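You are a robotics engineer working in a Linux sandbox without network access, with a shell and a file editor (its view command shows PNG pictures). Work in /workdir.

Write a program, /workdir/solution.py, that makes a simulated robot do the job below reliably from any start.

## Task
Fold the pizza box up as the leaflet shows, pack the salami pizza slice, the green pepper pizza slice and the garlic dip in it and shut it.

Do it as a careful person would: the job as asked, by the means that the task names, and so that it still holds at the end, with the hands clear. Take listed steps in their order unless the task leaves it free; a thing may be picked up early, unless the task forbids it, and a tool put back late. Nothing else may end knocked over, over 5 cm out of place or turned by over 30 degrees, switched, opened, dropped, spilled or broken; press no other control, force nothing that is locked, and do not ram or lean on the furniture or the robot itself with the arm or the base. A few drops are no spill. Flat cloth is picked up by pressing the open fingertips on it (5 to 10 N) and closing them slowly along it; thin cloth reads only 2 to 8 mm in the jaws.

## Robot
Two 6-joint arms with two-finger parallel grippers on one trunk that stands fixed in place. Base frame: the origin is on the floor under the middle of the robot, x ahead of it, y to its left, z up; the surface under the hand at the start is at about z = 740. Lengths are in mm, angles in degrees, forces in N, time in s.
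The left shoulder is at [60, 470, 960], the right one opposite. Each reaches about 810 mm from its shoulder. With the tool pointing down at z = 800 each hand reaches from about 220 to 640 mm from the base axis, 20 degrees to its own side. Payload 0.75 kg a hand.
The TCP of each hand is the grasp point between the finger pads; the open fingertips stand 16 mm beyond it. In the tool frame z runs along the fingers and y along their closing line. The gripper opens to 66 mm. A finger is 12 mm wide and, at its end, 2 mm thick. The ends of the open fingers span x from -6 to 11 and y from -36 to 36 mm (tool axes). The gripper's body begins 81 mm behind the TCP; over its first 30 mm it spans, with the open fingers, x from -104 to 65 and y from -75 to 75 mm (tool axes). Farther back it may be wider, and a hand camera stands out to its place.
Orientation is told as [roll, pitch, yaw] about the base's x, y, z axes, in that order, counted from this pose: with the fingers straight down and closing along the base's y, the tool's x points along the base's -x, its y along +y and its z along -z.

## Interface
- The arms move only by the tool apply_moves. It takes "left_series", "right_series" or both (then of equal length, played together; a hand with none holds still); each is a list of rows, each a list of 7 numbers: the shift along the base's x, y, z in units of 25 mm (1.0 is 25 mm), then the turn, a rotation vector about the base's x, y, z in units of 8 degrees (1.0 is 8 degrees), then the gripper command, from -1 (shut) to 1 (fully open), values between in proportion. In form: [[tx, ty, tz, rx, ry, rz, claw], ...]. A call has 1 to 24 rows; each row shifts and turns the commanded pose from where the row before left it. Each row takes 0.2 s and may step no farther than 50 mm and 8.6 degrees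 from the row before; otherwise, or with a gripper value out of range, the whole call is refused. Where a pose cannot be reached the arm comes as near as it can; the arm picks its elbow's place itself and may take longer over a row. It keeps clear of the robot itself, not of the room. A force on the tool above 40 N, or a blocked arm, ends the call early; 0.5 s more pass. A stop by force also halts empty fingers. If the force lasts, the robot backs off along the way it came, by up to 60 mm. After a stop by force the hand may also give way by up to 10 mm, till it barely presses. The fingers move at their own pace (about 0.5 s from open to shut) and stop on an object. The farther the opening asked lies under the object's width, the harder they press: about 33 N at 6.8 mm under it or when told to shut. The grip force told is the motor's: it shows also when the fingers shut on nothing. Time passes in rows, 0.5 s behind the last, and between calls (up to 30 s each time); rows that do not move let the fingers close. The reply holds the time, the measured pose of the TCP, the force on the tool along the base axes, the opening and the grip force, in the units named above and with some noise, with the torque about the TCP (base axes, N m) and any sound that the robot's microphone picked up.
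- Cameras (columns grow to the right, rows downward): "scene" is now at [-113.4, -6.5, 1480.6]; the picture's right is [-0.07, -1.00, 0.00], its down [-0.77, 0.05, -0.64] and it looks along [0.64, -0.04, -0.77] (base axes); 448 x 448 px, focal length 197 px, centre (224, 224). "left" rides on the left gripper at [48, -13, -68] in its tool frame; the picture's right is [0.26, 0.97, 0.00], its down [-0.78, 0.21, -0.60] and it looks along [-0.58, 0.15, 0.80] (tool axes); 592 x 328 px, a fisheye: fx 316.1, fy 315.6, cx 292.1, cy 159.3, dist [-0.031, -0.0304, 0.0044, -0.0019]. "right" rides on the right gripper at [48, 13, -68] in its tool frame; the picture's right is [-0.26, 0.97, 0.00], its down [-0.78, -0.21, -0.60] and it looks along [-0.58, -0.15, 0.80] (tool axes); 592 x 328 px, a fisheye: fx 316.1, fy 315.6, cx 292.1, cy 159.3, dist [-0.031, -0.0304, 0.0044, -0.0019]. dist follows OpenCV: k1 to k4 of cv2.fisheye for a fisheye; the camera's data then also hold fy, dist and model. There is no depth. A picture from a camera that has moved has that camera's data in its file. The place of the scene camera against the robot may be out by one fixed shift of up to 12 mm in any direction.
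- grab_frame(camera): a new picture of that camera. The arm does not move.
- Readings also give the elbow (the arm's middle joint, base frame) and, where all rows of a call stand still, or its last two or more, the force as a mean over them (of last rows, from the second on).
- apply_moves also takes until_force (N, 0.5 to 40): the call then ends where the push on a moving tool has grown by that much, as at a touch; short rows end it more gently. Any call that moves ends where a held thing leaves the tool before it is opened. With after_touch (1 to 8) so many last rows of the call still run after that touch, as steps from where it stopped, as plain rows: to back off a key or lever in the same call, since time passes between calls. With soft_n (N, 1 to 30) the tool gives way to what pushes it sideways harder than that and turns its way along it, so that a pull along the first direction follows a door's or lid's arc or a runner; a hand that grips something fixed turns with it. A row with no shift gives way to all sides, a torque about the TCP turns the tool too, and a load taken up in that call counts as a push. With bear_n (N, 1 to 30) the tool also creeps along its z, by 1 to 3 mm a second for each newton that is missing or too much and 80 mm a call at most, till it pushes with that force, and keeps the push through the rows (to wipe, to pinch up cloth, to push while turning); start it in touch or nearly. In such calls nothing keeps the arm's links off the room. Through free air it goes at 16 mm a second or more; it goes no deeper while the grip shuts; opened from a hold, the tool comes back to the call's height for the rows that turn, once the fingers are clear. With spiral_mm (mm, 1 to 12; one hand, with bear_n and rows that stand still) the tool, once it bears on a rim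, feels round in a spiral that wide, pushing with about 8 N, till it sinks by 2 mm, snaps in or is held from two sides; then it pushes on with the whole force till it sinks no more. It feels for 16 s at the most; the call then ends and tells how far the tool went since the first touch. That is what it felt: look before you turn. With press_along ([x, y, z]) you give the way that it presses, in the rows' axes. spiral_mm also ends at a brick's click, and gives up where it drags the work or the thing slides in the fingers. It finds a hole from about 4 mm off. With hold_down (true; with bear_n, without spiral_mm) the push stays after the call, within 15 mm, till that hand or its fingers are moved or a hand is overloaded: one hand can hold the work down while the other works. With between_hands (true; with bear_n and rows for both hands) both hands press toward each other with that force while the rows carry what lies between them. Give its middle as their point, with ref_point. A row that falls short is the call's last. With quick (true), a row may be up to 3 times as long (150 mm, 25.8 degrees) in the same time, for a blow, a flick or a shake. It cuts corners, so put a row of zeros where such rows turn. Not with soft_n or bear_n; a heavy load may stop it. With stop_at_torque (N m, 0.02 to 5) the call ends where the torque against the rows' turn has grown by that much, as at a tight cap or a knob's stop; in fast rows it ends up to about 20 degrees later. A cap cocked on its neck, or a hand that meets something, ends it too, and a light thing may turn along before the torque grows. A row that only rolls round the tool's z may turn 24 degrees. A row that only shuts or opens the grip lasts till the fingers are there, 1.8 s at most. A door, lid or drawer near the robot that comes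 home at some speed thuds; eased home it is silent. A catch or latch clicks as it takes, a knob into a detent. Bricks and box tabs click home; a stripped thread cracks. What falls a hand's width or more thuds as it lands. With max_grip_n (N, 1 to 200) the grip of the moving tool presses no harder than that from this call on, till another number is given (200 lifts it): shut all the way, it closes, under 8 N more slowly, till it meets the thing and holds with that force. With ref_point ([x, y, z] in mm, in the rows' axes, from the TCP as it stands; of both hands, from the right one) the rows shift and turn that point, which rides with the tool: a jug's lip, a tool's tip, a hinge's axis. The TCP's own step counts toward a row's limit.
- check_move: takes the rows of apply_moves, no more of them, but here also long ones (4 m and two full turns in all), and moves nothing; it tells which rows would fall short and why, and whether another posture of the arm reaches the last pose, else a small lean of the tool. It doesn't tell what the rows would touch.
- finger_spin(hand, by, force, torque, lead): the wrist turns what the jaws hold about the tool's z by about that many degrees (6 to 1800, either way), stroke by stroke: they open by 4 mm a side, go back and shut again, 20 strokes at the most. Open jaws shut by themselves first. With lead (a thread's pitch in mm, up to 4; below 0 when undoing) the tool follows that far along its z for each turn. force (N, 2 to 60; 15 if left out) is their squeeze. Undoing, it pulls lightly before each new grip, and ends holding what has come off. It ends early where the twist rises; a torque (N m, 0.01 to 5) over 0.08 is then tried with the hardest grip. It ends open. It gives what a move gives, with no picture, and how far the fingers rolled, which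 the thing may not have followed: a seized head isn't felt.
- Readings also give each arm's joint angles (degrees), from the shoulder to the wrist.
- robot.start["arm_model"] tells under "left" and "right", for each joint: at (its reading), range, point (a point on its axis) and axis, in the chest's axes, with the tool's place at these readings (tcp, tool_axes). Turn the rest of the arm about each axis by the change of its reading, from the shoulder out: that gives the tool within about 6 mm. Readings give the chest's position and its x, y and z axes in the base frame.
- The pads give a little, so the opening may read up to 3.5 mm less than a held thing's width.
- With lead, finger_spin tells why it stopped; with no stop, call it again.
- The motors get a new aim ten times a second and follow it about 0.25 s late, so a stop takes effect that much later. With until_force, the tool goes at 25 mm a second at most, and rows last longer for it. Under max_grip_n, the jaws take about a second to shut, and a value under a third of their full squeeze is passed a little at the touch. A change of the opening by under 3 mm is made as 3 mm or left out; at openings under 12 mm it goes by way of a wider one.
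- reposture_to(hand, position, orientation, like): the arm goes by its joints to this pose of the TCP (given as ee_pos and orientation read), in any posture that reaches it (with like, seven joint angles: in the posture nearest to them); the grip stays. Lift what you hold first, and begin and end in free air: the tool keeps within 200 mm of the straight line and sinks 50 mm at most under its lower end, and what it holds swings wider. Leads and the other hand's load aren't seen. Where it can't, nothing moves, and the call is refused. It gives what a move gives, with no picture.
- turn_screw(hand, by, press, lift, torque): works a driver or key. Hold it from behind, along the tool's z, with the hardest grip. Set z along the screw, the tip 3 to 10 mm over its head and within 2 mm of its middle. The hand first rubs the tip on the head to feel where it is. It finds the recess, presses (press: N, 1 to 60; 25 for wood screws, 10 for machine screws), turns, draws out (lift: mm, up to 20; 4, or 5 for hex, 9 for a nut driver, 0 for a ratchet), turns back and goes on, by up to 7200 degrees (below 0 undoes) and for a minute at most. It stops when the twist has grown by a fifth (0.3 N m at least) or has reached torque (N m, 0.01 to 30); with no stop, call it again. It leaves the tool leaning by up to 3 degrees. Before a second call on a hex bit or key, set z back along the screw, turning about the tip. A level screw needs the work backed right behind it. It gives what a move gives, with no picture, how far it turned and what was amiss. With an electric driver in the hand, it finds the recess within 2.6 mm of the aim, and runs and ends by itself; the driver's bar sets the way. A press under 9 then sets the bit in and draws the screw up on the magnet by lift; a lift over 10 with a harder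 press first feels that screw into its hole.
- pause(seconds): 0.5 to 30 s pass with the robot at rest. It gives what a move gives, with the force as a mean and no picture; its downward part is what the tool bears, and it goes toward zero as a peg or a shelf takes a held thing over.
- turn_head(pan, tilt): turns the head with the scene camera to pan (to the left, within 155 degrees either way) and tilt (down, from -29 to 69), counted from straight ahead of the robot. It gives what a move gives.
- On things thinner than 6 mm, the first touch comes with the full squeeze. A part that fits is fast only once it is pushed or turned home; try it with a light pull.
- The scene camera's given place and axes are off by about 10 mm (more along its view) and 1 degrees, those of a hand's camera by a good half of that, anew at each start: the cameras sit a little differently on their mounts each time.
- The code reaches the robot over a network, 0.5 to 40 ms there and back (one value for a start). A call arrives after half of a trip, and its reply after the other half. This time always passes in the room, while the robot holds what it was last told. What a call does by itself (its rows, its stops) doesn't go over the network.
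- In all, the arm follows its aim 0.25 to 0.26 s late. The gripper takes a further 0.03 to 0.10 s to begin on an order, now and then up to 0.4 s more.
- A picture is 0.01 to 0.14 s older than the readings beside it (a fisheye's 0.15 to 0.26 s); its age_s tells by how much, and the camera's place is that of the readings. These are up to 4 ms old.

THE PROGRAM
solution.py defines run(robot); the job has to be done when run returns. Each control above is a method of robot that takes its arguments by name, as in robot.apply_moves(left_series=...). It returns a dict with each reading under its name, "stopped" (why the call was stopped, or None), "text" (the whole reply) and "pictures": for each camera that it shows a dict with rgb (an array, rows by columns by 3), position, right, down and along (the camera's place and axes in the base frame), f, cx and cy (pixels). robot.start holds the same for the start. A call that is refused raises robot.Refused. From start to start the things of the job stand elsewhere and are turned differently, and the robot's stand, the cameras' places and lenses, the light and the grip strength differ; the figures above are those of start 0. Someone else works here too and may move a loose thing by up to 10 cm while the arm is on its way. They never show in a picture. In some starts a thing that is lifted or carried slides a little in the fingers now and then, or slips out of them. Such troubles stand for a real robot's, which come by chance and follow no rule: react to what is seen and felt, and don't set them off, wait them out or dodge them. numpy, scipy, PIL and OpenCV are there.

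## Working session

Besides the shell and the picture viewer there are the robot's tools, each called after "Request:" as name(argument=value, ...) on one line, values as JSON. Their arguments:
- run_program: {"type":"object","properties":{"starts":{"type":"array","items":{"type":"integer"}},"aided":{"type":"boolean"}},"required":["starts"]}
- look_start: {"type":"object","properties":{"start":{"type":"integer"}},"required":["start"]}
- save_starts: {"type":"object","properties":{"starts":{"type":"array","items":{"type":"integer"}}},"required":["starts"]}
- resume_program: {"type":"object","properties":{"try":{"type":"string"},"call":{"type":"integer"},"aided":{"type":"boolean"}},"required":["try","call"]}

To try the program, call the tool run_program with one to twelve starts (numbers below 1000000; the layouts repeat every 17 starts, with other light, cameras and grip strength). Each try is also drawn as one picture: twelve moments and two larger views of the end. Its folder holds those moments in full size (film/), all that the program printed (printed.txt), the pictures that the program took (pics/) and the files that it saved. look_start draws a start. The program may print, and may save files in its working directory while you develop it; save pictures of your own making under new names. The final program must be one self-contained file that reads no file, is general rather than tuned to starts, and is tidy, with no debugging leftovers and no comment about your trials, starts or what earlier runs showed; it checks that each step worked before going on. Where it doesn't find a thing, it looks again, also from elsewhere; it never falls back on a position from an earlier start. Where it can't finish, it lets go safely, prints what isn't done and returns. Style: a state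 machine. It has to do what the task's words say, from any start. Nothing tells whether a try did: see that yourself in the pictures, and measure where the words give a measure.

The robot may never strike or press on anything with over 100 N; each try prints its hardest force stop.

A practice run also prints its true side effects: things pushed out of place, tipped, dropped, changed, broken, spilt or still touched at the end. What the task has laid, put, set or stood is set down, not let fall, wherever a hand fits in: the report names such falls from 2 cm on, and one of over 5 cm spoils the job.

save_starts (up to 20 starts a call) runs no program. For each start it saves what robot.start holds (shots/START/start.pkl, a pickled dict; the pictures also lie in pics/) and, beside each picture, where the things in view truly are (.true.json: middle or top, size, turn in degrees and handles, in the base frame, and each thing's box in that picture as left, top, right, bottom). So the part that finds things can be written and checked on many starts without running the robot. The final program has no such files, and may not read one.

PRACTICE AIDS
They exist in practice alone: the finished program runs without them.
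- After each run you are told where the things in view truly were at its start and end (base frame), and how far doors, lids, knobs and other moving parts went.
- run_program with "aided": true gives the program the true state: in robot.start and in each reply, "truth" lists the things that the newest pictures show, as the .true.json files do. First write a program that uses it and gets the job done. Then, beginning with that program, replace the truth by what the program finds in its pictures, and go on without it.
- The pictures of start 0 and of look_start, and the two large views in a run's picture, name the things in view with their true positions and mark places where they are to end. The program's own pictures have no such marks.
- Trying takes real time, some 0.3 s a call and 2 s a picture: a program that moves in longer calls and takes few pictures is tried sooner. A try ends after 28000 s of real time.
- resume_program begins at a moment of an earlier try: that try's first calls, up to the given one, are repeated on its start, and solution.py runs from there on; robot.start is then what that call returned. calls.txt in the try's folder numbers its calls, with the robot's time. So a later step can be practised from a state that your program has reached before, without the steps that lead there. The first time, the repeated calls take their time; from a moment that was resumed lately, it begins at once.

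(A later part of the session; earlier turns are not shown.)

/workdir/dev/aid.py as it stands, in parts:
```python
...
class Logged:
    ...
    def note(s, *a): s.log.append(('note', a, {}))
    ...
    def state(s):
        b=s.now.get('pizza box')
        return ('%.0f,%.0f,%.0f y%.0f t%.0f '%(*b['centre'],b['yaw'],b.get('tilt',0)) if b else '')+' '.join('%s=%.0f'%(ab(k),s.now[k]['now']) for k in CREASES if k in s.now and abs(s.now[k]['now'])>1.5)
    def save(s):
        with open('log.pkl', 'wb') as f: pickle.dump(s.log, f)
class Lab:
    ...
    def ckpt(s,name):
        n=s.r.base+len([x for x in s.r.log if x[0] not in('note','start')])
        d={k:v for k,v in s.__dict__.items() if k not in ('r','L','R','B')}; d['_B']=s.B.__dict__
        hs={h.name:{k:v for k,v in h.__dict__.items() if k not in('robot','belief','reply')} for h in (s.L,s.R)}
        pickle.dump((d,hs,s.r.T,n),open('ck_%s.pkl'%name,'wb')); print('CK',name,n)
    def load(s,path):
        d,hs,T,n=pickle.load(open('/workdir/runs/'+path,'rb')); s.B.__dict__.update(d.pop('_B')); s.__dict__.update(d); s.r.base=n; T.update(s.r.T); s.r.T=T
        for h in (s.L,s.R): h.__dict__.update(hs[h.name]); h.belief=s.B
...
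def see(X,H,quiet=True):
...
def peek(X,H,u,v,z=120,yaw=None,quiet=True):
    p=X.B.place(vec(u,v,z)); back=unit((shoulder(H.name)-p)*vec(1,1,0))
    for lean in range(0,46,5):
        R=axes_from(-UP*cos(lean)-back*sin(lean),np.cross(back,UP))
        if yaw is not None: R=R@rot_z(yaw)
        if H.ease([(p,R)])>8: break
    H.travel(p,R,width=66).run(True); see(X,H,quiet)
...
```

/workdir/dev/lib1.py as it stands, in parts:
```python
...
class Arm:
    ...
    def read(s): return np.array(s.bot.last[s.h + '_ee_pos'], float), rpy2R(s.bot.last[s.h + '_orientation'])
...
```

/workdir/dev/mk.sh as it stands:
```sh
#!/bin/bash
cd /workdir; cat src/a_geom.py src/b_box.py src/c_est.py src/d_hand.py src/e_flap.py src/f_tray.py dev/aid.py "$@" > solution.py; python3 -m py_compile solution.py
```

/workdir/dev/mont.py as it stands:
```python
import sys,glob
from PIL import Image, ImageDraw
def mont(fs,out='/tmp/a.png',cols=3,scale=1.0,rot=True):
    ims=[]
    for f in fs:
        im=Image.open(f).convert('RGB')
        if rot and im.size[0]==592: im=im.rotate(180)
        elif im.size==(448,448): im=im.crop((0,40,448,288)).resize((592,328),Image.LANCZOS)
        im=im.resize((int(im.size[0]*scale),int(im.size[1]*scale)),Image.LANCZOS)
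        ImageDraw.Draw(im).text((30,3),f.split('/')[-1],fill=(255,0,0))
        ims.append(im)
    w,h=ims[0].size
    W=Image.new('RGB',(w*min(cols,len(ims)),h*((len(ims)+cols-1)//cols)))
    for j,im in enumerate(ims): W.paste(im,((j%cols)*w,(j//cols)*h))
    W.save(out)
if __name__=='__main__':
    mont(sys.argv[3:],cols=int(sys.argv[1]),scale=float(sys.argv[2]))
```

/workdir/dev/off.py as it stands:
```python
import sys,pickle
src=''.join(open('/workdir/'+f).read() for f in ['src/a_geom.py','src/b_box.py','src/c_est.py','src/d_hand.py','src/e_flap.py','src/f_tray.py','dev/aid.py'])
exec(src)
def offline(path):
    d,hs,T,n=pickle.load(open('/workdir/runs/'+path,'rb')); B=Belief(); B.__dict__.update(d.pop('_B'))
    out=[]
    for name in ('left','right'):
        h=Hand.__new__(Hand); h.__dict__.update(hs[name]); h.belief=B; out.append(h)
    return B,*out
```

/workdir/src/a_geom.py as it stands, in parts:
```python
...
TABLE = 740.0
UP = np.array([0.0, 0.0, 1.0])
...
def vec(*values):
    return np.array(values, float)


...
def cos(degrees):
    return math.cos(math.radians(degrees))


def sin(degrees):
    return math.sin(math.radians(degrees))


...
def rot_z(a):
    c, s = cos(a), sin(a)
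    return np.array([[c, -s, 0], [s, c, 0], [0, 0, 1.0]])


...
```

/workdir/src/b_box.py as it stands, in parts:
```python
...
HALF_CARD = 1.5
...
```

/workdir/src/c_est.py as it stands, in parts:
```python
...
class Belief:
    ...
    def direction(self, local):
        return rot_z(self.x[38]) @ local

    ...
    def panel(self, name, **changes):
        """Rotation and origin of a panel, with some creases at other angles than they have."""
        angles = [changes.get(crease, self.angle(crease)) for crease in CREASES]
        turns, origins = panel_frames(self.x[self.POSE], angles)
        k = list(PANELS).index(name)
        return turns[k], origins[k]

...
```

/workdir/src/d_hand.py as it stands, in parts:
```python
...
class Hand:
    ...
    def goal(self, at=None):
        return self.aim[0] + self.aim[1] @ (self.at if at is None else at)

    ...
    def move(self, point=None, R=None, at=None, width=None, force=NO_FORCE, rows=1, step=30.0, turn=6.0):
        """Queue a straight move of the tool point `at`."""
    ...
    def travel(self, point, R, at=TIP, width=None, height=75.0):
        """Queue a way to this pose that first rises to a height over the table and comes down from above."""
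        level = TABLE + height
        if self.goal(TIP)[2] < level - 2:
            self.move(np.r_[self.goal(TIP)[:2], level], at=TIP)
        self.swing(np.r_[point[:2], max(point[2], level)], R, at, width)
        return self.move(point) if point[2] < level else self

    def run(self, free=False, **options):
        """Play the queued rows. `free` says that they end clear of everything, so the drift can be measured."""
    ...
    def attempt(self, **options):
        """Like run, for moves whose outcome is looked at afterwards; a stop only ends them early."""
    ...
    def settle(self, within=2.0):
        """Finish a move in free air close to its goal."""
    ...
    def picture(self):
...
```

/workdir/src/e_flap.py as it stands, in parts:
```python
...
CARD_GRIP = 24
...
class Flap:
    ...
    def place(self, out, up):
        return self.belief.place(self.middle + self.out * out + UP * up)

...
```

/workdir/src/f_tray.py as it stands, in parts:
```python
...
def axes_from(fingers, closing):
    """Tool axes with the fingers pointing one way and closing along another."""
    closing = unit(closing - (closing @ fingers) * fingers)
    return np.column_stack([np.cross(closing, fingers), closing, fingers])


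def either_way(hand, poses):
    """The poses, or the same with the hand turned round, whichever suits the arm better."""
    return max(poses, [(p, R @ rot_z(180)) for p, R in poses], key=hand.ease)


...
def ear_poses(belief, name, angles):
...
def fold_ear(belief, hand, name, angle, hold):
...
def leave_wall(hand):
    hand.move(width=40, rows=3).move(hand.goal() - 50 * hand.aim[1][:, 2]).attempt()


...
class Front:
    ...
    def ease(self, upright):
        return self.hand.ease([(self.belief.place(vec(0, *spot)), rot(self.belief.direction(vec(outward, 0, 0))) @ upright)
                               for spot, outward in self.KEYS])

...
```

```bash
cd /workdir; cat > src/g_lid.py <<'E'


# ---------------------------------------------------------------- the lid

def facing(toward, lean):
    """Tool axes that lean away from a level direction, with the camera's side up and the jaws across it."""
    R = axes_from(toward * sin(lean) - UP * cos(lean), np.cross(UP, toward))
    return R if R[:, 0] @ toward > 0 else R @ rot_z(180)


def press_front(belief, hand, force, lean=30):
    """Both fingertips press on top of the rolled front wall."""
    point, R = belief.place(vec(0, -86, 53)), facing(belief.direction(vec(0, 1, 0)), lean)
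    hand.travel(point + 10 * UP, R, at=vec(-2.3, 0, 16), width=24, height=100).settle(3)
    hand.move(point, force=-3 * UP, rows=2).move(force=-force * UP, rows=2).attempt()


class Lid:
    """The moves of one hand on the back wall and the lid. Their angle is the sum of both creases."""

    NOSE = vec(7.6, 0, 16)

    def __init__(self, belief, hand):
        self.belief, self.hand = belief, hand
        self.forward = belief.direction(vec(0, -1, 0))

    def angle(self):
        return self.belief.angle('back') + self.belief.angle('lid')

    def spot(self, angle, along, off=HALF_CARD):
        turn, origin = self.belief.panel('lid', back=min(angle, 90), lid=max(0, angle - 90))
        return origin + turn @ vec(0, 140.5 + along, -off)

    def lift(self):
        """Take the flap by its faces and lift the lid off the table with it."""
        belief, hand, flap = self.belief, self.hand, self.belief.angle('flap')
        poses = []
        for angle in (0, 10, 20, 30, 40, 50, 60, 45, 30, 20):
            bend = np.interp(angle, (0, 60), (max(flap, 60), 55))
            turn, origin = belief.panel('flap', back=angle * 0.85, lid=angle * 0.15, flap=bend)
            poses.append((origin + turn @ vec(0, 313.6 + 16, 0), axes_from(-turn[:, 1], turn[:, 2])))
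        poses = either_way(hand, poses)
        point, R = poses[0]
        hand.travel(point - 36 * R[:, 2], R, width=40).settle().move(point).settle()
        hand.move(width=0, rows=4).attempt(max_grip_n=CARD_GRIP)
        for point, R in poses[1:]:
            hand.move(point, R)
        hand.attempt()
        leave_wall(hand)

    def lean_on(self, angle, force=2.0, rows=1):
        along = np.interp(angle, (60, 100, 180), (140, 120, 160))
        lean = np.interp(angle, (100, 180), (40, 22))
        gap = (173 - along) * math.tan(math.radians(max(0, 101 - lean - angle)))
        self.hand.move(self.spot(angle, along, HALF_CARD + gap), facing(self.forward, lean), at=self.NOSE, rows=rows,
                       force=force * (self.forward * sin(angle) + UP * cos(angle)))

    def get_under(self):
        angle = self.angle()
        under = self.spot(angle, 140, 8 + 33 * math.tan(math.radians(max(0, 61 - angle))))
        self.hand.travel(under - 45 * self.forward, facing(self.forward, 40), at=self.NOSE, width=0,
                         height=self.spot(angle, 173)[2] - TABLE + 60).settle(4)
        self.hand.move(under, rows=2)

    def push(self, start, end):
        for angle in np.linspace(start, end, int(abs(end - start) / 6) + 2)[1:]:
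            self.lean_on(angle)
        return self.hand
E
sed -i 's#src/f_tray.py dev#src/f_tray.py src/g_lid.py dev#' dev/mk.sh; sed -i "s#'src/f_tray.py',#'src/f_tray.py','src/g_lid.py',#" dev/off.py
cat > dev/e42.py <<'E'
def main(X):
    X.load('050_start15/ck_w.pkl'); A=X.R; B=X.B; L=X.L
    D=Lid(B,A); D.lift(); peek(X,A,0,330,170); print(X.r.state())
    L.move(L.goal()+70*UP).run(True); press_front(B,L,20); L.note('press')
    a=D.angle(); D.get_under(); D.push(a,90).run(); A.note('up'); X.ckpt('x')
    for a,b in ((90,120),(120,132),(132,145),(145,158)):
        D.push(a,b).run(); A.note('a%d'%b)
    L.move(L.goal()+10*UP).move(L.goal()+B.direction(vec(0,-70,30))).run(True); L.picture(); X.ckpt('y')
    for a,b in ((158,166),(166,172),(172,180)):
        D.push(a,b).run(); L.picture(); A.note('a%d'%b)
    D.lean_on(180,15,3); A.attempt(); L.picture(); A.note('press')
    A.move(A.goal()+30*UP,rows=4).run(); L.picture(); A.note('off')
    A.move(A.goal()+100*UP,rows=8).run(); L.picture(); A.note('off'); X.ckpt('z')
E
dev/mk.sh dev/e42.py && cat > /tmp/t.py <<'E'
exec(open('/workdir/dev/off.py').read())
B,L,R=offline('050_start15/ck_w.pkl')
D=Lid(B,R)
print([round(R.ease([(D.spot(a,140),facing(D.forward,np.interp(a,(100,180),(40,22))))])) for a in range(20,181,20)])
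print(L.ease([(B.place(vec(0,-86,53)),facing(B.direction(vec(0,1,0)),30))]))
E
python3 /tmp/t.py
```

```text
[34, 37, 38, 36, 33, 32, 33, 30, 23]
23.27190666167479
```

Request:
resume_program(try="050_start15", call=497, aided=true)

```text
start 15: the program ran to its end; ended at 904 s after 17 calls; force stops 1, the hardest at 42 N; side effects: pz box roll is still touched; pz box lid is still touched; picture: runs/051_start15/film.png
truly, at the start (base frame, mm): pizza box middle [409.0, -217.0, 741.0], turned -8.0 degrees; salami pizza slice middle [542.0, 241.0, 761.0], turned -90.0 degrees; pizza box inside top [409.0, -216.0, 743.0], turned -8.0 degrees; green pepper pizza slice middle [455.0, 239.0, 761.0], turned 90.0 degrees; garlic dip middle [360.0, 240.0, 764.0], turned -90.0 degrees; pizza serving board middle [450.0, 240.0, 746.0], turned -90.0 degrees; pizza box left back ear middle [316.0, -86.0, 741.0], turned to 0.0 degrees (shut 90.0, open 0.0); pizza box lid flap middle [458.0, 113.0, 741.0], turned to 0.0 degrees (shut 90.0, open 0.0); pizza box left lid wing middle [343.0, 26.0, 741.0], turned to 0.0 degrees (shut 90.0, open 0.0); pizza box left side middle [299.0, -201.0, 741.0], turned to 0.0 degrees (shut 90.0, open 0.0); pizza box back wall middle [426.0, -102.0, 741.0], turned to -0.0 degrees (shut 90.0, open 0.0); pizza box lid middle [442.0, 8.0, 741.0], turned to 0.0 degrees (shut 90.0, open 0.0); pizza box right lid wing middle [543.0, -4.0, 741.0], turned to 0.0 degrees (shut 90.0, open 0.0); pizza box left front ear middle [282.0, -317.0, 741.0], turned to -0.0 degrees (shut 90.0, open 0.0); pizza box right back ear middle [536.0, -119.0, 741.0], turned to 0.0 degrees (shut 90.0, open 0.0); pizza box front wall middle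 [392.0, -332.0, 741.0], turned to -0.0 degrees (shut 90.0, open 0.0)
truly, at the end (base frame, mm): pizza box middle [439.0, -54.0, 765.0], turned 178.0 degrees; salami pizza slice middle [542.0, 241.0, 761.0], turned -90.0 degrees; pizza box inside top [439.0, -56.0, 767.0], turned 178.0 degrees; green pepper pizza slice middle [455.0, 239.0, 761.0], turned 90.0 degrees; garlic dip middle [360.0, 240.0, 764.0], turned -90.0 degrees; pizza box wall top middle [443.0, 44.0, 790.0], turned to 88.8 degrees (shut 90.0, open 0.0); pizza box inner wall middle [442.0, 34.0, 767.0], turned to 90.4 degrees (shut 90.0, open 0.0); pizza box lid flap middle [439.0, -57.0, 954.0], turned to 78.7 degrees (shut 90.0, open 0.0); pizza box lid middle [437.0, -127.0, 893.0], turned to 82.3 degrees (shut 90.0, open 0.0); pizza box left lid wing middle [516.0, -112.0, 884.0], turned to 99.8 degrees (shut 90.0, open 0.0); pizza box right lid wing middle [354.0, -106.0, 884.0], turned to 86.4 degrees (shut 90.0, open 0.0); pizza box left side middle [526.0, -51.0, 789.0], turned to 89.2 degrees (shut 90.0, open 0.0); pizza box right side middle [353.0, -45.0, 789.0], turned to 89.1 degrees (shut 90.0, open 0.0); pizza box back wall middle [436.0, -160.0, 806.0], turned to 29.0 degrees (shut 90.0, open 0.0); pizza box right back ear middle [376.0, -121.0, 810.0], turned to 111.0 degrees (shut 90.0, open 0.0); pizza serving board middle [450.0, 240.0, 746.0], turned -90.0 degrees
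truly, parts that move: pizza box left back ear turns from 90 (shut) to 0 (open) degrees: 0 at the start, 0 to 89.2 on the way, 87.6 at the end; pizza box lid flap turns from 90 (shut) to 0 (open) degrees: 0 at the start, 0 to 156.5 on the way, 78.7 at the end; pizza box left lid wing turns from 90 (shut) to 0 (open) degrees: 0 at the start, 0 to 169.4 on the way, 99.8 at the end; pizza box left side turns from 90 (shut) to 0 (open) degrees: 0 at the start, 0 to 89.2 on the way, 89.2 at the end; pizza box back wall turns from 90 (shut) to 0 (open) degrees: -0 at the start, -0 to 29 on the way, 29 at the end; pizza box lid turns from 90 (shut) to 0 (open) degrees: 0 at the start, -0.1 to 83.3 on the way, 82.3 at the end; pizza box right lid wing turns from 90 (shut) to 0 (open) degrees: 0 at the start, 0 to 146.7 on the way, 86.4 at the end; pizza box left front ear turns from 90 (shut) to 0 (open) degrees: -0 at the start, -0 to -0 on the way, -0 at the end
421,-61,741 y173 t0 to=81 in=98 ba=5 li=10 fl=79 si+=89 be+=80 wi+=86 si-=89 be-=80 wi-=100
press p-1,-88,54 F-1,-0,21 w24/0 421,-61,741 y173 t0 to=81 in=98 ba=5 li=10 fl=79 si+=89 be+=80 wi+=86 si-=89 be-=80 wi-=100
up p4,92,175 F5,5,1 w0/18 421,-61,743 y173 t1 to=81 in=98 ba=23 li=83 fl=79 si+=89 be+=80 wi+=86 si-=89 be-=81 wi-=100
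CK x 512
a120 p-20,39,195 F11,24,25 w0/18 436,-55,762 y177 t13 to=86 in=93 ba=28 li=83 fl=79 si+=89 be+=104 wi+=86 si-=89 be-=89 wi-=100
TROUBLE stopped in row 3 (right hand): the force on the tool passed its limit at 42 N (the readings are from after the stop); the commanded pose is now the measured one 439,-54,765 y178 t15 to=89 in=90 ba=29 li=82 fl=79 si+=89 be+=111 wi+=86 si-=89 be-=88 wi-=100
```

```bash
cd /workdir; sed -i 's/(max(flap, 60), 55))/(max(flap - 12, 60), 70))/' src/g_lid.py
python3 - <<'E'
s=open('dev/e42.py').read()
s=s.replace("""    D=Lid(B,A); D.lift();""","""    L.move(L.goal()+70*UP).run(True); press_front(B,L,22)
    for name in ('back ear+','back ear-'):
        peek(X,A,0,140,130); fold_ear(B,A,name,160,8)
    peek(X,A,0,250,130); print(X.r.state()); X.ckpt('e')
    D=Lid(B,A); D.lift();""").replace("    L.move(L.goal()+70*UP).run(True); press_front(B,L,20); L.note('press')\n","")
open('dev/e42.py','w').write(s)
E
dev/mk.sh dev/e42.py && cat > /tmp/t.py <<'E'
exec(open('/workdir/dev/off.py').read())
B,L,R=offline('050_start15/ck_w.pkl')
for name in ('back ear+','back ear-'): print(R.ease(either_way(R,ear_poses(B,name,[80,100,120,140,160]))))
poses=[]
for angle in (0, 10, 20, 30, 40, 50, 60):
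    bend = np.interp(angle, (0, 60), (82, 70))
    turn, origin = B.panel('flap', back=angle * 0.85, lid=angle * 0.15, flap=bend)
    poses.append((origin + turn @ vec(0, 313.6 + 16, 0), axes_from(-turn[:, 1], turn[:, 2])))
print(R.ease(either_way(R,poses)))
E
python3 /tmp/t.py
```

```text
31.75411379480272
15.02017374105941
14.680859521770685
```

Request:
resume_program(try="050_start15", call=497, aided=true)

```text
start 15: the program ran to its end; ended at 955 s after 43 calls; force stops 1, the hardest at 49 N; side effects: pz box roll is still touched; picture: runs/052_start15/film.png
truly, at the start (base frame, mm): pizza box middle [409.0, -217.0, 741.0], turned -8.0 degrees; salami pizza slice middle [542.0, 241.0, 761.0], turned -90.0 degrees; pizza box inside top [409.0, -216.0, 743.0], turned -8.0 degrees; green pepper pizza slice middle [455.0, 239.0, 761.0], turned 90.0 degrees; garlic dip middle [360.0, 240.0, 764.0], turned -90.0 degrees; pizza serving board middle [450.0, 240.0, 746.0], turned -90.0 degrees; pizza box left back ear middle [316.0, -86.0, 741.0], turned to 0.0 degrees (shut 90.0, open 0.0); pizza box lid flap middle [458.0, 113.0, 741.0], turned to 0.0 degrees (shut 90.0, open 0.0); pizza box left lid wing middle [343.0, 26.0, 741.0], turned to 0.0 degrees (shut 90.0, open 0.0); pizza box left side middle [299.0, -201.0, 741.0], turned to 0.0 degrees (shut 90.0, open 0.0); pizza box back wall middle [426.0, -102.0, 741.0], turned to -0.0 degrees (shut 90.0, open 0.0); pizza box lid middle [442.0, 8.0, 741.0], turned to 0.0 degrees (shut 90.0, open 0.0); pizza box right lid wing middle [543.0, -4.0, 741.0], turned to 0.0 degrees (shut 90.0, open 0.0); pizza box left front ear middle [282.0, -317.0, 741.0], turned to -0.0 degrees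 (shut 90.0, open 0.0); pizza box right back ear middle [536.0, -119.0, 741.0], turned to 0.0 degrees (shut 90.0, open 0.0); pizza box front wall middle [392.0, -332.0, 741.0], turned to -0.0 degrees (shut 90.0, open 0.0)
truly, at the end (base frame, mm): pizza box middle [422.0, -61.0, 741.0], turned 173.0 degrees; salami pizza slice middle [542.0, 241.0, 761.0], turned -90.0 degrees; pizza box inside top [422.0, -62.0, 743.0], turned 173.0 degrees; green pepper pizza slice middle [455.0, 239.0, 761.0], turned 90.0 degrees; garlic dip middle [360.0, 240.0, 764.0], turned -90.0 degrees; pizza box wall top middle [433.0, 27.0, 791.0], turned to 85.1 degrees (shut 90.0, open 0.0); pizza box inner wall middle [432.0, 23.0, 767.0], turned to 94.1 degrees (shut 90.0, open 0.0); pizza box lid flap middle [386.0, -369.0, 801.0], turned to 79.3 degrees (shut 90.0, open 0.0); pizza box lid middle [396.0, -284.0, 766.0], turned to -1.1 degrees (shut 90.0, open 0.0); pizza box left side middle [509.0, -71.0, 766.0], turned to 89.0 degrees (shut 90.0, open 0.0); pizza box right side middle [337.0, -51.0, 766.0], turned to 90.5 degrees (shut 90.0, open 0.0); pizza box left lid wing middle [475.0, -293.0, 785.0], turned to 99.9 degrees (shut 90.0, open 0.0); pizza box right lid wing middle [314.0, -275.0, 785.0], turned to 86.2 degrees (shut 90.0, open 0.0); pizza box right back ear middle [354.0, -140.0, 766.0], turned to 93.0 degrees (shut 90.0, open 0.0); pizza serving board middle [450.0, 240.0, 746.0], turned -90.0 degrees; pizza box back wall middle [409.0, -176.0, 746.0], turned to 11.0 degrees (shut 90.0, open 0.0)
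truly, parts that move: pizza box left back ear turns from 90 (shut) to 0 (open) degrees: 0 at the start, 0 to 157 on the way, 93.4 at the end; pizza box lid flap turns from 90 (shut) to 0 (open) degrees: 0 at the start, 0 to 93.8 on the way, 79.3 at the end; pizza box left lid wing turns from 90 (shut) to 0 (open) degrees: 0 at the start, 0 to 99.9 on the way, 99.9 at the end; pizza box left side turns from 90 (shut) to 0 (open) degrees: 0 at the start, 0 to 89.1 on the way, 89 at the end; pizza box back wall turns from 90 (shut) to 0 (open) degrees: -0 at the start, -0 to 18.8 on the way, 11 at the end; pizza box lid turns from 90 (shut) to 0 (open) degrees: 0 at the start, -1.1 to 1.6 on the way, -1.1 at the end; pizza box right lid wing turns from 90 (shut) to 0 (open) degrees: 0 at the start, 0 to 86.2 on the way, 86.2 at the end; pizza box left front ear turns from 90 (shut) to 0 (open) degrees: -0 at the start, -0 to 90 on the way, 89.8 at the end
ear p53,94,33 F1,1,3 w2/21 422,-61,742 y173 t0 fr=90 to=83 in=96 si+=91 fe+=90 be+=81 wi+=86 si-=89 fe-=90 be-=80
turned p73,57,33 F-4,-3,-0 w2/21 422,-61,741 y173 t0 fr=90 to=83 in=96 si+=91 fe+=90 be+=156 wi+=86 si-=89 fe-=90 be-=80
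ear p-53,94,35 F5,5,1 w2/33 422,-61,742 y173 t0 fr=90 to=84 in=95 si+=90 fe+=90 be+=93 si-=89 fe-=90 be-=81 wi-=100
turned p-73,57,35 F9,9,2 w2/21 422,-61,742 y173 t0 fr=90 to=84 in=95 si+=90 fe+=90 be+=93 si-=89 fe-=90 be-=157 wi-=100
422,-61,742 y173 t0 to=84 in=95 fl=94 si+=90 fe+=90 be+=93 wi+=86 si-=89 be-=93 wi-=100
CK e 530
423,-61,741 y173 t0 to=85 in=94 ba=11 fl=79 si+=90 be+=93 wi+=86 si-=89 be-=93 wi-=100
TROUBLE stopped in row 21 (right hand): the force on the tool passed its limit at 49 N (the readings are from after the stop); the commanded pose is now the measured one 422,-61,741 y173 t0 to=85 in=94 ba=11 fl=79 si+=90 be+=93 wi+=86 si-=89 be-=93 wi-=100
```

```bash
cd /workdir; python3 - <<'E'
s=open('src/g_lid.py').read()
a=s.index('    def lift(self)'); b=s.index('    def push(self')
s=s[:a]+'''    def lift(self):
        """Take a wing by its faces and lift the lid off the table with it."""
        hand, options = self.hand, []
        for name, s in (('wing+', 1), ('wing-', -1)):
            poses = []
            for angle in (0, 10, 20, 30, 40, 50, 60, 70, 55, 40, 25):
                turn, origin = self.belief.panel(name, back=angle * 0.85, lid=angle * 0.15, **{name: 90})
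                lag = 15 + angle / 4
                poses.append((origin + turn @ vec(s * 111, 232, 0), axes_from(turn @ vec(-s * cos(lag), -sin(lag), 0), turn[:, 2])))
            options.append(either_way(hand, poses))
        poses = max(options, key=hand.ease)
        point, R = poses[0]
        hand.travel(point - 36 * R[:, 2], R, width=36).settle().move(point).settle()
        hand.move(width=0, rows=4).attempt(max_grip_n=CARD_GRIP)
        for point, R in poses[1:]:
            hand.move(point, R)
        hand.attempt()
        leave_wall(hand)

    def contact(self, angle):
        """The pose of the shut fingers that bear on the lid from behind; while it is low, its end rests on their flank."""
        lean = np.interp(angle, (15, 40, 100, 180), (28, 40, 40, 22))
        depth, slope = np.interp(angle, (10, 25, 60, 100, 180), (28, 36, 36, 53, 13)), max(angle, 101 - lean)
        return self.spot(angle, 173) - depth * (UP * sin(slope) - self.forward * cos(slope)), facing(self.forward, lean)

    def lean_on(self, angle, force=2.0, rows=1):
        self.hand.move(*self.contact(angle), at=self.NOSE, rows=rows, force=force * (self.forward * sin(angle) + UP * cos(angle)))

    def get_under(self):
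        point, R = self.contact(self.angle())
        self.hand.travel(point - 40 * self.forward, R, at=self.NOSE, width=0, height=self.spot(self.angle(), 173)[2] - TABLE + 60).settle(4)
        self.hand.move(point, rows=2)

'''+s[b:]
open('src/g_lid.py','w').write(s)
s=open('dev/e42.py').read()
a=s.index("    X.load("); b=s.index("    D=Lid")
s=s[:a]+"    X.load('052_start15/ck_e.pkl'); A=X.R; B=X.B; L=X.L\n"+s[b:]
open('dev/e42.py','w').write(s)
E
dev/mk.sh dev/e42.py && echo ok
```

```text
ok
```

Request:
resume_program(try="052_start15", call=530, aided=true)

```text
start 15: the program ran to its end; ended at 980 s after 35 calls; force stops 0; side effects: none; picture: runs/053_start15/film.png
truly, at the start (base frame, mm): pizza box middle [409.0, -217.0, 741.0], turned -8.0 degrees; salami pizza slice middle [542.0, 241.0, 761.0], turned -90.0 degrees; pizza box inside top [409.0, -216.0, 743.0], turned -8.0 degrees; green pepper pizza slice middle [455.0, 239.0, 761.0], turned 90.0 degrees; garlic dip middle [360.0, 240.0, 764.0], turned -90.0 degrees; pizza serving board middle [450.0, 240.0, 746.0], turned -90.0 degrees; pizza box left back ear middle [316.0, -86.0, 741.0], turned to 0.0 degrees (shut 90.0, open 0.0); pizza box lid flap middle [458.0, 113.0, 741.0], turned to 0.0 degrees (shut 90.0, open 0.0); pizza box left lid wing middle [343.0, 26.0, 741.0], turned to 0.0 degrees (shut 90.0, open 0.0); pizza box left side middle [299.0, -201.0, 741.0], turned to 0.0 degrees (shut 90.0, open 0.0); pizza box back wall middle [426.0, -102.0, 741.0], turned to -0.0 degrees (shut 90.0, open 0.0); pizza box lid middle [442.0, 8.0, 741.0], turned to 0.0 degrees (shut 90.0, open 0.0); pizza box right lid wing middle [543.0, -4.0, 741.0], turned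 to 0.0 degrees (shut 90.0, open 0.0); pizza box left front ear middle [282.0, -317.0, 741.0], turned to -0.0 degrees (shut 90.0, open 0.0); pizza box right back ear middle [536.0, -119.0, 741.0], turned to 0.0 degrees (shut 90.0, open 0.0); pizza box front wall middle [392.0, -332.0, 741.0], turned to -0.0 degrees (shut 90.0, open 0.0)
truly, at the end (base frame, mm): pizza box middle [432.0, -35.0, 741.0], turned 173.0 degrees; salami pizza slice middle [542.0, 241.0, 761.0], turned -90.0 degrees; pizza box inside top [432.0, -36.0, 743.0], turned 173.0 degrees; green pepper pizza slice middle [455.0, 239.0, 761.0], turned 90.0 degrees; garlic dip middle [360.0, 240.0, 764.0], turned -90.0 degrees; pizza box wall top middle [442.0, 53.0, 790.0], turned to 94.3 degrees (shut 90.0, open 0.0); pizza box front wall middle [443.0, 57.0, 766.0], turned to 89.4 degrees (shut 90.0, open 0.0); pizza box inner wall middle [442.0, 50.0, 766.0], turned to 84.8 degrees (shut 90.0, open 0.0); pizza box lid flap middle [421.0, -134.0, 950.0], turned to 88.7 degrees (shut 90.0, open 0.0); pizza box lid middle [418.0, -156.0, 864.0], turned to 44.3 degrees (shut 90.0, open 0.0); pizza box right lid wing middle [338.0, -127.0, 867.0], turned to 86.5 degrees (shut 90.0, open 0.0); pizza serving board middle [450.0, 240.0, 746.0], turned -90.0 degrees; pizza box right side middle [346.0, -25.0, 766.0], turned to 90.4 degrees (shut 90.0, open 0.0); pizza box left side middle [518.0, -45.0, 766.0], turned to 89.6 degrees (shut 90.0, open 0.0); pizza box right back ear middle [363.0, -116.0, 766.0], turned to 89.4 degrees (shut 90.0, open 0.0); pizza box left back ear middle [481.0, -130.0, 766.0], turned to 88.9 degrees (shut 90.0, open 0.0)
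truly, parts that move: pizza box left back ear turns from 90 (shut) to 0 (open) degrees: 0 at the start, 0 to 157 on the way, 88.9 at the end; pizza box lid flap turns from 90 (shut) to 0 (open) degrees: 0 at the start, 0 to 94 on the way, 88.7 at the end; pizza box left lid wing turns from 90 (shut) to 0 (open) degrees: 0 at the start, 0 to 99.9 on the way, 99.7 at the end; pizza box left side turns from 90 (shut) to 0 (open) degrees: 0 at the start, 0 to 89.6 on the way, 89.6 at the end; pizza box back wall turns from 90 (shut) to 0 (open) degrees: -0 at the start, -0 to 90.6 on the way, 86.3 at the end; pizza box lid turns from 90 (shut) to 0 (open) degrees: 0 at the start, -1.3 to 80.5 on the way, 44.3 at the end; pizza box right lid wing turns from 90 (shut) to 0 (open) degrees: 0 at the start, 0 to 90.1 on the way, 86.5 at the end; pizza box left front ear turns from 90 (shut) to 0 (open) degrees: -0 at the start, -0 to -0 on the way, -0 at the end
422,-60,742 y173 t0 to=88 in=91 ba=14 fl=94 si+=90 be+=93 wi+=86 si-=89 be-=93 wi-=100
up p1,91,174 F3,3,0 w0/17 422,-59,742 y173 t0 to=88 in=91 ba=84 li=10 fl=94 si+=90 be+=93 wi+=86 si-=89 be-=93 wi-=100
CK x 540
a120 p1,27,161 F4,7,1 w0/18 422,-59,742 y173 t0 to=88 in=91 ba=91 li=30 fl=94 si+=90 be+=93 wi+=86 si-=89 be-=93 wi-=100
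a132 p1,1,150 F4,7,0 w0/18 422,-59,742 y173 t0 to=88 in=91 ba=91 li=42 fl=94 si+=90 be+=93 wi+=86 si-=89 be-=93 wi-=100
a145 p1,-24,132 F5,8,1 w0/18 422,-59,742 y173 t0 to=88 in=91 ba=91 li=54 fl=94 si+=90 be+=93 wi+=88 si-=89 be-=93 wi-=100
a158 p1,-45,107 F5,7,2 w0/17 422,-59,742 y173 t0 to=88 in=91 ba=91 li=68 fl=94 si+=90 be+=93 wi+=88 si-=89 be-=93 wi-=100
CK y 547
a166 p0,-57,89 F4,7,1 w0/18 423,-54,741 y173 t0 fr=89 to=88 in=91 ba=91 li=76 fl=94 si+=90 wi+=88 si-=89 be-=93 wi-=100
a172 p-4,-66,87 F5,9,11 w0/18 429,-46,741 y173 t0 fr=89 to=88 in=91 ba=91 li=76 fl=94 si+=90 wi+=88 si-=89 be-=93 wi-=100
a180 p-10,-77,87 F7,13,22 w0/17 436,-35,741 y173 t0 fr=89 to=90 in=90 ba=91 li=76 fl=94 si+=90 wi+=88 si-=89 be-=93 wi-=100
press p-10,-77,87 F2,7,31 w0/17 436,-35,741 y173 t0 fr=89 to=94 in=85 ba=91 li=76 fl=94 si+=90 wi+=88 si-=90 be-=93 wi-=100
off p-3,-70,86 F1,3,-2 w0/17 432,-36,741 y173 t0 fr=89 to=94 in=85 ba=86 li=80 fl=89 si+=90 be+=89 wi+=88 si-=90 wi-=100
off p0,-68,180 F1,1,-2 w0/18 432,-35,741 y173 t0 fr=89 to=94 in=85 li=44 fl=89 si+=90 be+=89 wi+=86 si-=90 wi-=100
CK z 565
```

```bash
cd /workdir; cat > dev/e43.py <<'E'
def main(X):
    X.load('053_start15/ck_y.pkl'); A=X.R; B=X.B; L=X.L
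    see(X,L,False); D=Lid(B,A); inward=-D.forward
    def flap(angle,bend,d):
        t,o=B.panel('flap',back=90,lid=angle-90,flap=bend); return o+t@vec(0,313.6+d,-1.5)
    R=facing(inward,30); nose=vec(7.6,0,16)
    L.move(flap(160,94,26)-25*inward,R,at=nose,width=10).settle()
    L.move(flap(160,112,26),force=2*inward,rows=3).run(); L.note('in')
    for a,d in ((163,24),(166,20),(169,14),(172,8)):
        D.lean_on(a); A.run(); L.move(flap(a,112,d),force=2*inward).run(); L.note('a%d'%a)
    L.move(L.goal()-50*inward+30*UP).run(True)
    for a in (175,178,180):
        D.lean_on(a,3); A.run(); L.picture(); A.note('a%d'%a)
    D.lean_on(180,15,3); A.attempt(); L.picture(); A.note('press')
    A.move(A.goal()+30*UP,rows=4).run(); L.picture(); A.note('off')
    A.move(A.goal()+100*UP,rows=8).run(); L.picture(); A.note('off'); X.ckpt('z')
E
dev/mk.sh dev/e43.py && echo ok
```

```text
ok
```

Request:
resume_program(try="053_start15", call=547, aided=true)

```text
start 15: the program ran to its end; ended at 992 s after 34 calls; force stops 0; side effects: none; picture: runs/054_start15/film.png
truly, at the start (base frame, mm): pizza box middle [409.0, -217.0, 741.0], turned -8.0 degrees; salami pizza slice middle [542.0, 241.0, 761.0], turned -90.0 degrees; pizza box inside top [409.0, -216.0, 743.0], turned -8.0 degrees; green pepper pizza slice middle [455.0, 239.0, 761.0], turned 90.0 degrees; garlic dip middle [360.0, 240.0, 764.0], turned -90.0 degrees; pizza serving board middle [450.0, 240.0, 746.0], turned -90.0 degrees; pizza box left back ear middle [316.0, -86.0, 741.0], turned to 0.0 degrees (shut 90.0, open 0.0); pizza box lid flap middle [458.0, 113.0, 741.0], turned to 0.0 degrees (shut 90.0, open 0.0); pizza box left lid wing middle [343.0, 26.0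, 741.0], turned to 0.0 degrees (shut 90.0, open 0.0); pizza box left side middle [299.0, -201.0, 741.0], turned to 0.0 degrees (shut 90.0, open 0.0); pizza box back wall middle [426.0, -102.0, 741.0], turned to -0.0 degrees (shut 90.0, open 0.0); pizza box lid middle [442.0, 8.0, 741.0], turned to 0.0 degrees (shut 90.0, open 0.0); pizza box right lid wing middle [543.0, -4.0, 741.0], turned to 0.0 degrees (shut 90.0, open 0.0); pizza box left front ear middle [282.0, -317.0, 741.0], turned to -0.0 degrees (shut 90.0, open 0.0); pizza box right back ear middle [536.0, -119.0, 741.0], turned to 0.0 degrees (shut 90.0, open 0.0); pizza box front wall middle [392.0, -332.0, 741.0], turned to -0.0 degrees (shut 90.0, open 0.0)
truly, at the end (base frame, mm): pizza box middle [421.0, -70.0, 742.0], turned 173.0 degrees; salami pizza slice middle [542.0, 241.0, 761.0], turned -90.0 degrees; green pepper pizza slice middle [455.0, 239.0, 761.0], turned 90.0 degrees; garlic dip middle [360.0, 240.0, 764.0], turned -90.0 degrees; pizza box wall top middle [431.0, 18.0, 791.0], turned to 87.8 degrees (shut 90.0, open 0.0); pizza box lid flap middle [430.0, 9.0, 790.0], turned to 91.7 degrees (shut 90.0, open 0.0); pizza box front wall middle [431.0, 21.0, 766.0], turned to 89.4 degrees (shut 90.0, open 0.0); pizza box inner wall middle [431.0, 14.0, 767.0], turned to 91.3 degrees (shut 90.0, open 0.0); pizza box lid middle [420.0, -78.0, 800.0], turned to 86.6 degrees (shut 90.0, open 0.0); pizza box left lid wing middle [499.0, -82.0, 782.0], turned to 99.7 degrees (shut 90.0, open 0.0); pizza serving board middle [450.0, 240.0, 746.0], turned -90.0 degrees; pizza box right lid wing middle [338.0, -63.0, 781.0], turned to 88.1 degrees (shut 90.0, open 0.0); pizza box right side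 middle [335.0, -60.0, 766.0], turned to 90.4 degrees (shut 90.0, open 0.0); pizza box left side middle [507.0, -80.0, 766.0], turned to 89.5 degrees (shut 90.0, open 0.0); pizza box back wall middle [410.0, -162.0, 766.0], turned to 87.0 degrees (shut 90.0, open 0.0); pizza box leaflet middle [807.0, -117.0, 873.0], turned -90.0 degrees
truly, parts that move: pizza box left back ear turns from 90 (shut) to 0 (open) degrees: 0 at the start, 0 to 93.4 on the way, 93.4 at the end; pizza box lid flap turns from 90 (shut) to 0 (open) degrees: 0 at the start, 0 to 121.4 on the way, 91.7 at the end; pizza box left lid wing turns from 90 (shut) to 0 (open) degrees: 0 at the start, 0 to 99.9 on the way, 99.7 at the end; pizza box left side turns from 90 (shut) to 0 (open) degrees: 0 at the start, 0 to 89.5 on the way, 89.5 at the end; pizza box back wall turns from 90 (shut) to 0 (open) degrees: -0 at the start, -0 to 90.6 on the way, 87 at the end; pizza box lid turns from 90 (shut) to 0 (open) degrees: 0 at the start, -1.3 to 91.6 on the way, 86.6 at the end; pizza box right lid wing turns from 90 (shut) to 0 (open) degrees: 0 at the start, 0 to 90.1 on the way, 88.1 at the end; pizza box left front ear turns from 90 (shut) to 0 (open) degrees: -0 at the start, -0 to -0 on the way, -0 at the end
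look left 58 1.00 0.6 [2.4 2.4 0.5] 739.6
in p2,-69,86 F6,-7,0 w10/0 422,-59,741 y173 t0 fr=89 to=88 in=91 ba=91 li=68 fl=117 si+=90 fe+=90 wi+=88 si-=89 wi-=100
a163 p1,-70,79 F-1,-1,2 w10/0 423,-64,741 y173 t0 fr=89 to=88 in=91 ba=91 li=74 fl=117 si+=90 fe+=90 wi+=88 si-=89 wi-=100
a166 p3,-71,75 F-1,0,2 w10/0 422,-69,741 y173 t0 fr=89 to=88 in=91 ba=91 li=77 fl=104 si+=90 fe+=90 wi+=88 si-=89 wi-=100
a169 p4,-71,73 F-1,1,1 w10/0 422,-71,742 y173 t0 fr=89 to=88 in=91 ba=91 li=80 fl=96 si+=90 fe+=90 wi+=88 si-=89 wi-=100
a172 p5,-72,70 F-2,0,2 w10/0 422,-70,741 y173 t0 fr=89 to=88 in=91 ba=91 li=83 fl=95 si+=90 fe+=90 wi+=88 si-=89 wi-=100
a175 p0,-64,64 F4,7,2 w0/18 422,-70,741 y173 t0 fr=89 to=88 in=91 ba=91 li=86 fl=94 si+=90 fe+=90 wi+=88 si-=89 wi-=100
a178 p0,-65,55 F4,8,2 w0/18 422,-69,741 y173 t0 fr=89 to=88 in=91 ba=91 li=90 fl=94 si+=90 fe+=90 wi+=88 si-=89 wi-=100
a180 p0,-67,50 F5,8,2 w0/18 422,-69,741 y173 t0 fr=89 to=88 in=91 ba=91 li=91 fl=94 si+=90 fe+=90 wi+=88 si-=90 wi-=100
press p0,-66,49 F-3,-1,16 w0/18 422,-69,741 y173 t0 fr=89 to=88 in=91 ba=91 li=92 fl=94 si+=90 fe+=90 wi+=88 si-=90 wi-=100
off p0,-68,81 F-1,-1,-3 w0/18 421,-70,742 y173 t0 fr=89 to=88 in=91 ba=87 li=87 fl=92 si+=90 fe+=90 wi+=88 si-=90 wi-=100
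off p0,-69,180 F-1,-0,-3 w0/17 421,-70,742 y173 t0 fr=89 to=88 in=91 li=87 fl=92 si+=90 fe+=90 wi+=88 si-=90 wi-=100
CK z 581
```

```bash
cd /workdir; python3 - <<'E'
import pickle
L=pickle.load(open('runs/054_start15/log.pkl','rb'))
for n,kw,r in L[-16:]:
    if 'text' in r:
        t=r.get('truth'); t=(t['things'] if isinstance(t,dict) else t) or []
        print(n,r['clock'],'heard' in r['text'],[(x['name'][10:],x['now']) for x in t if 'now' in x and x['name'][10:] in('lid','back wall','lid flap','left lid wing','right lid wing')])
E
python3 dev/mont.py 2 1.2 $(ls runs/054_start15/pics/*left.png | tail -3) runs/054_start15/film/11*; python3 -c "
from PIL import Image
a=Image.open('/workdir/runs/054_start15/film.png'); print(a.size); w,h=a.size; a.crop((0,int(h*0.55),w,h)).save('/tmp/b.png')"
```

```text
(1280, 1000)Traceback (most recent call last):
  File "<stdin>", line 6, in <module>
KeyError: 'clock'
```

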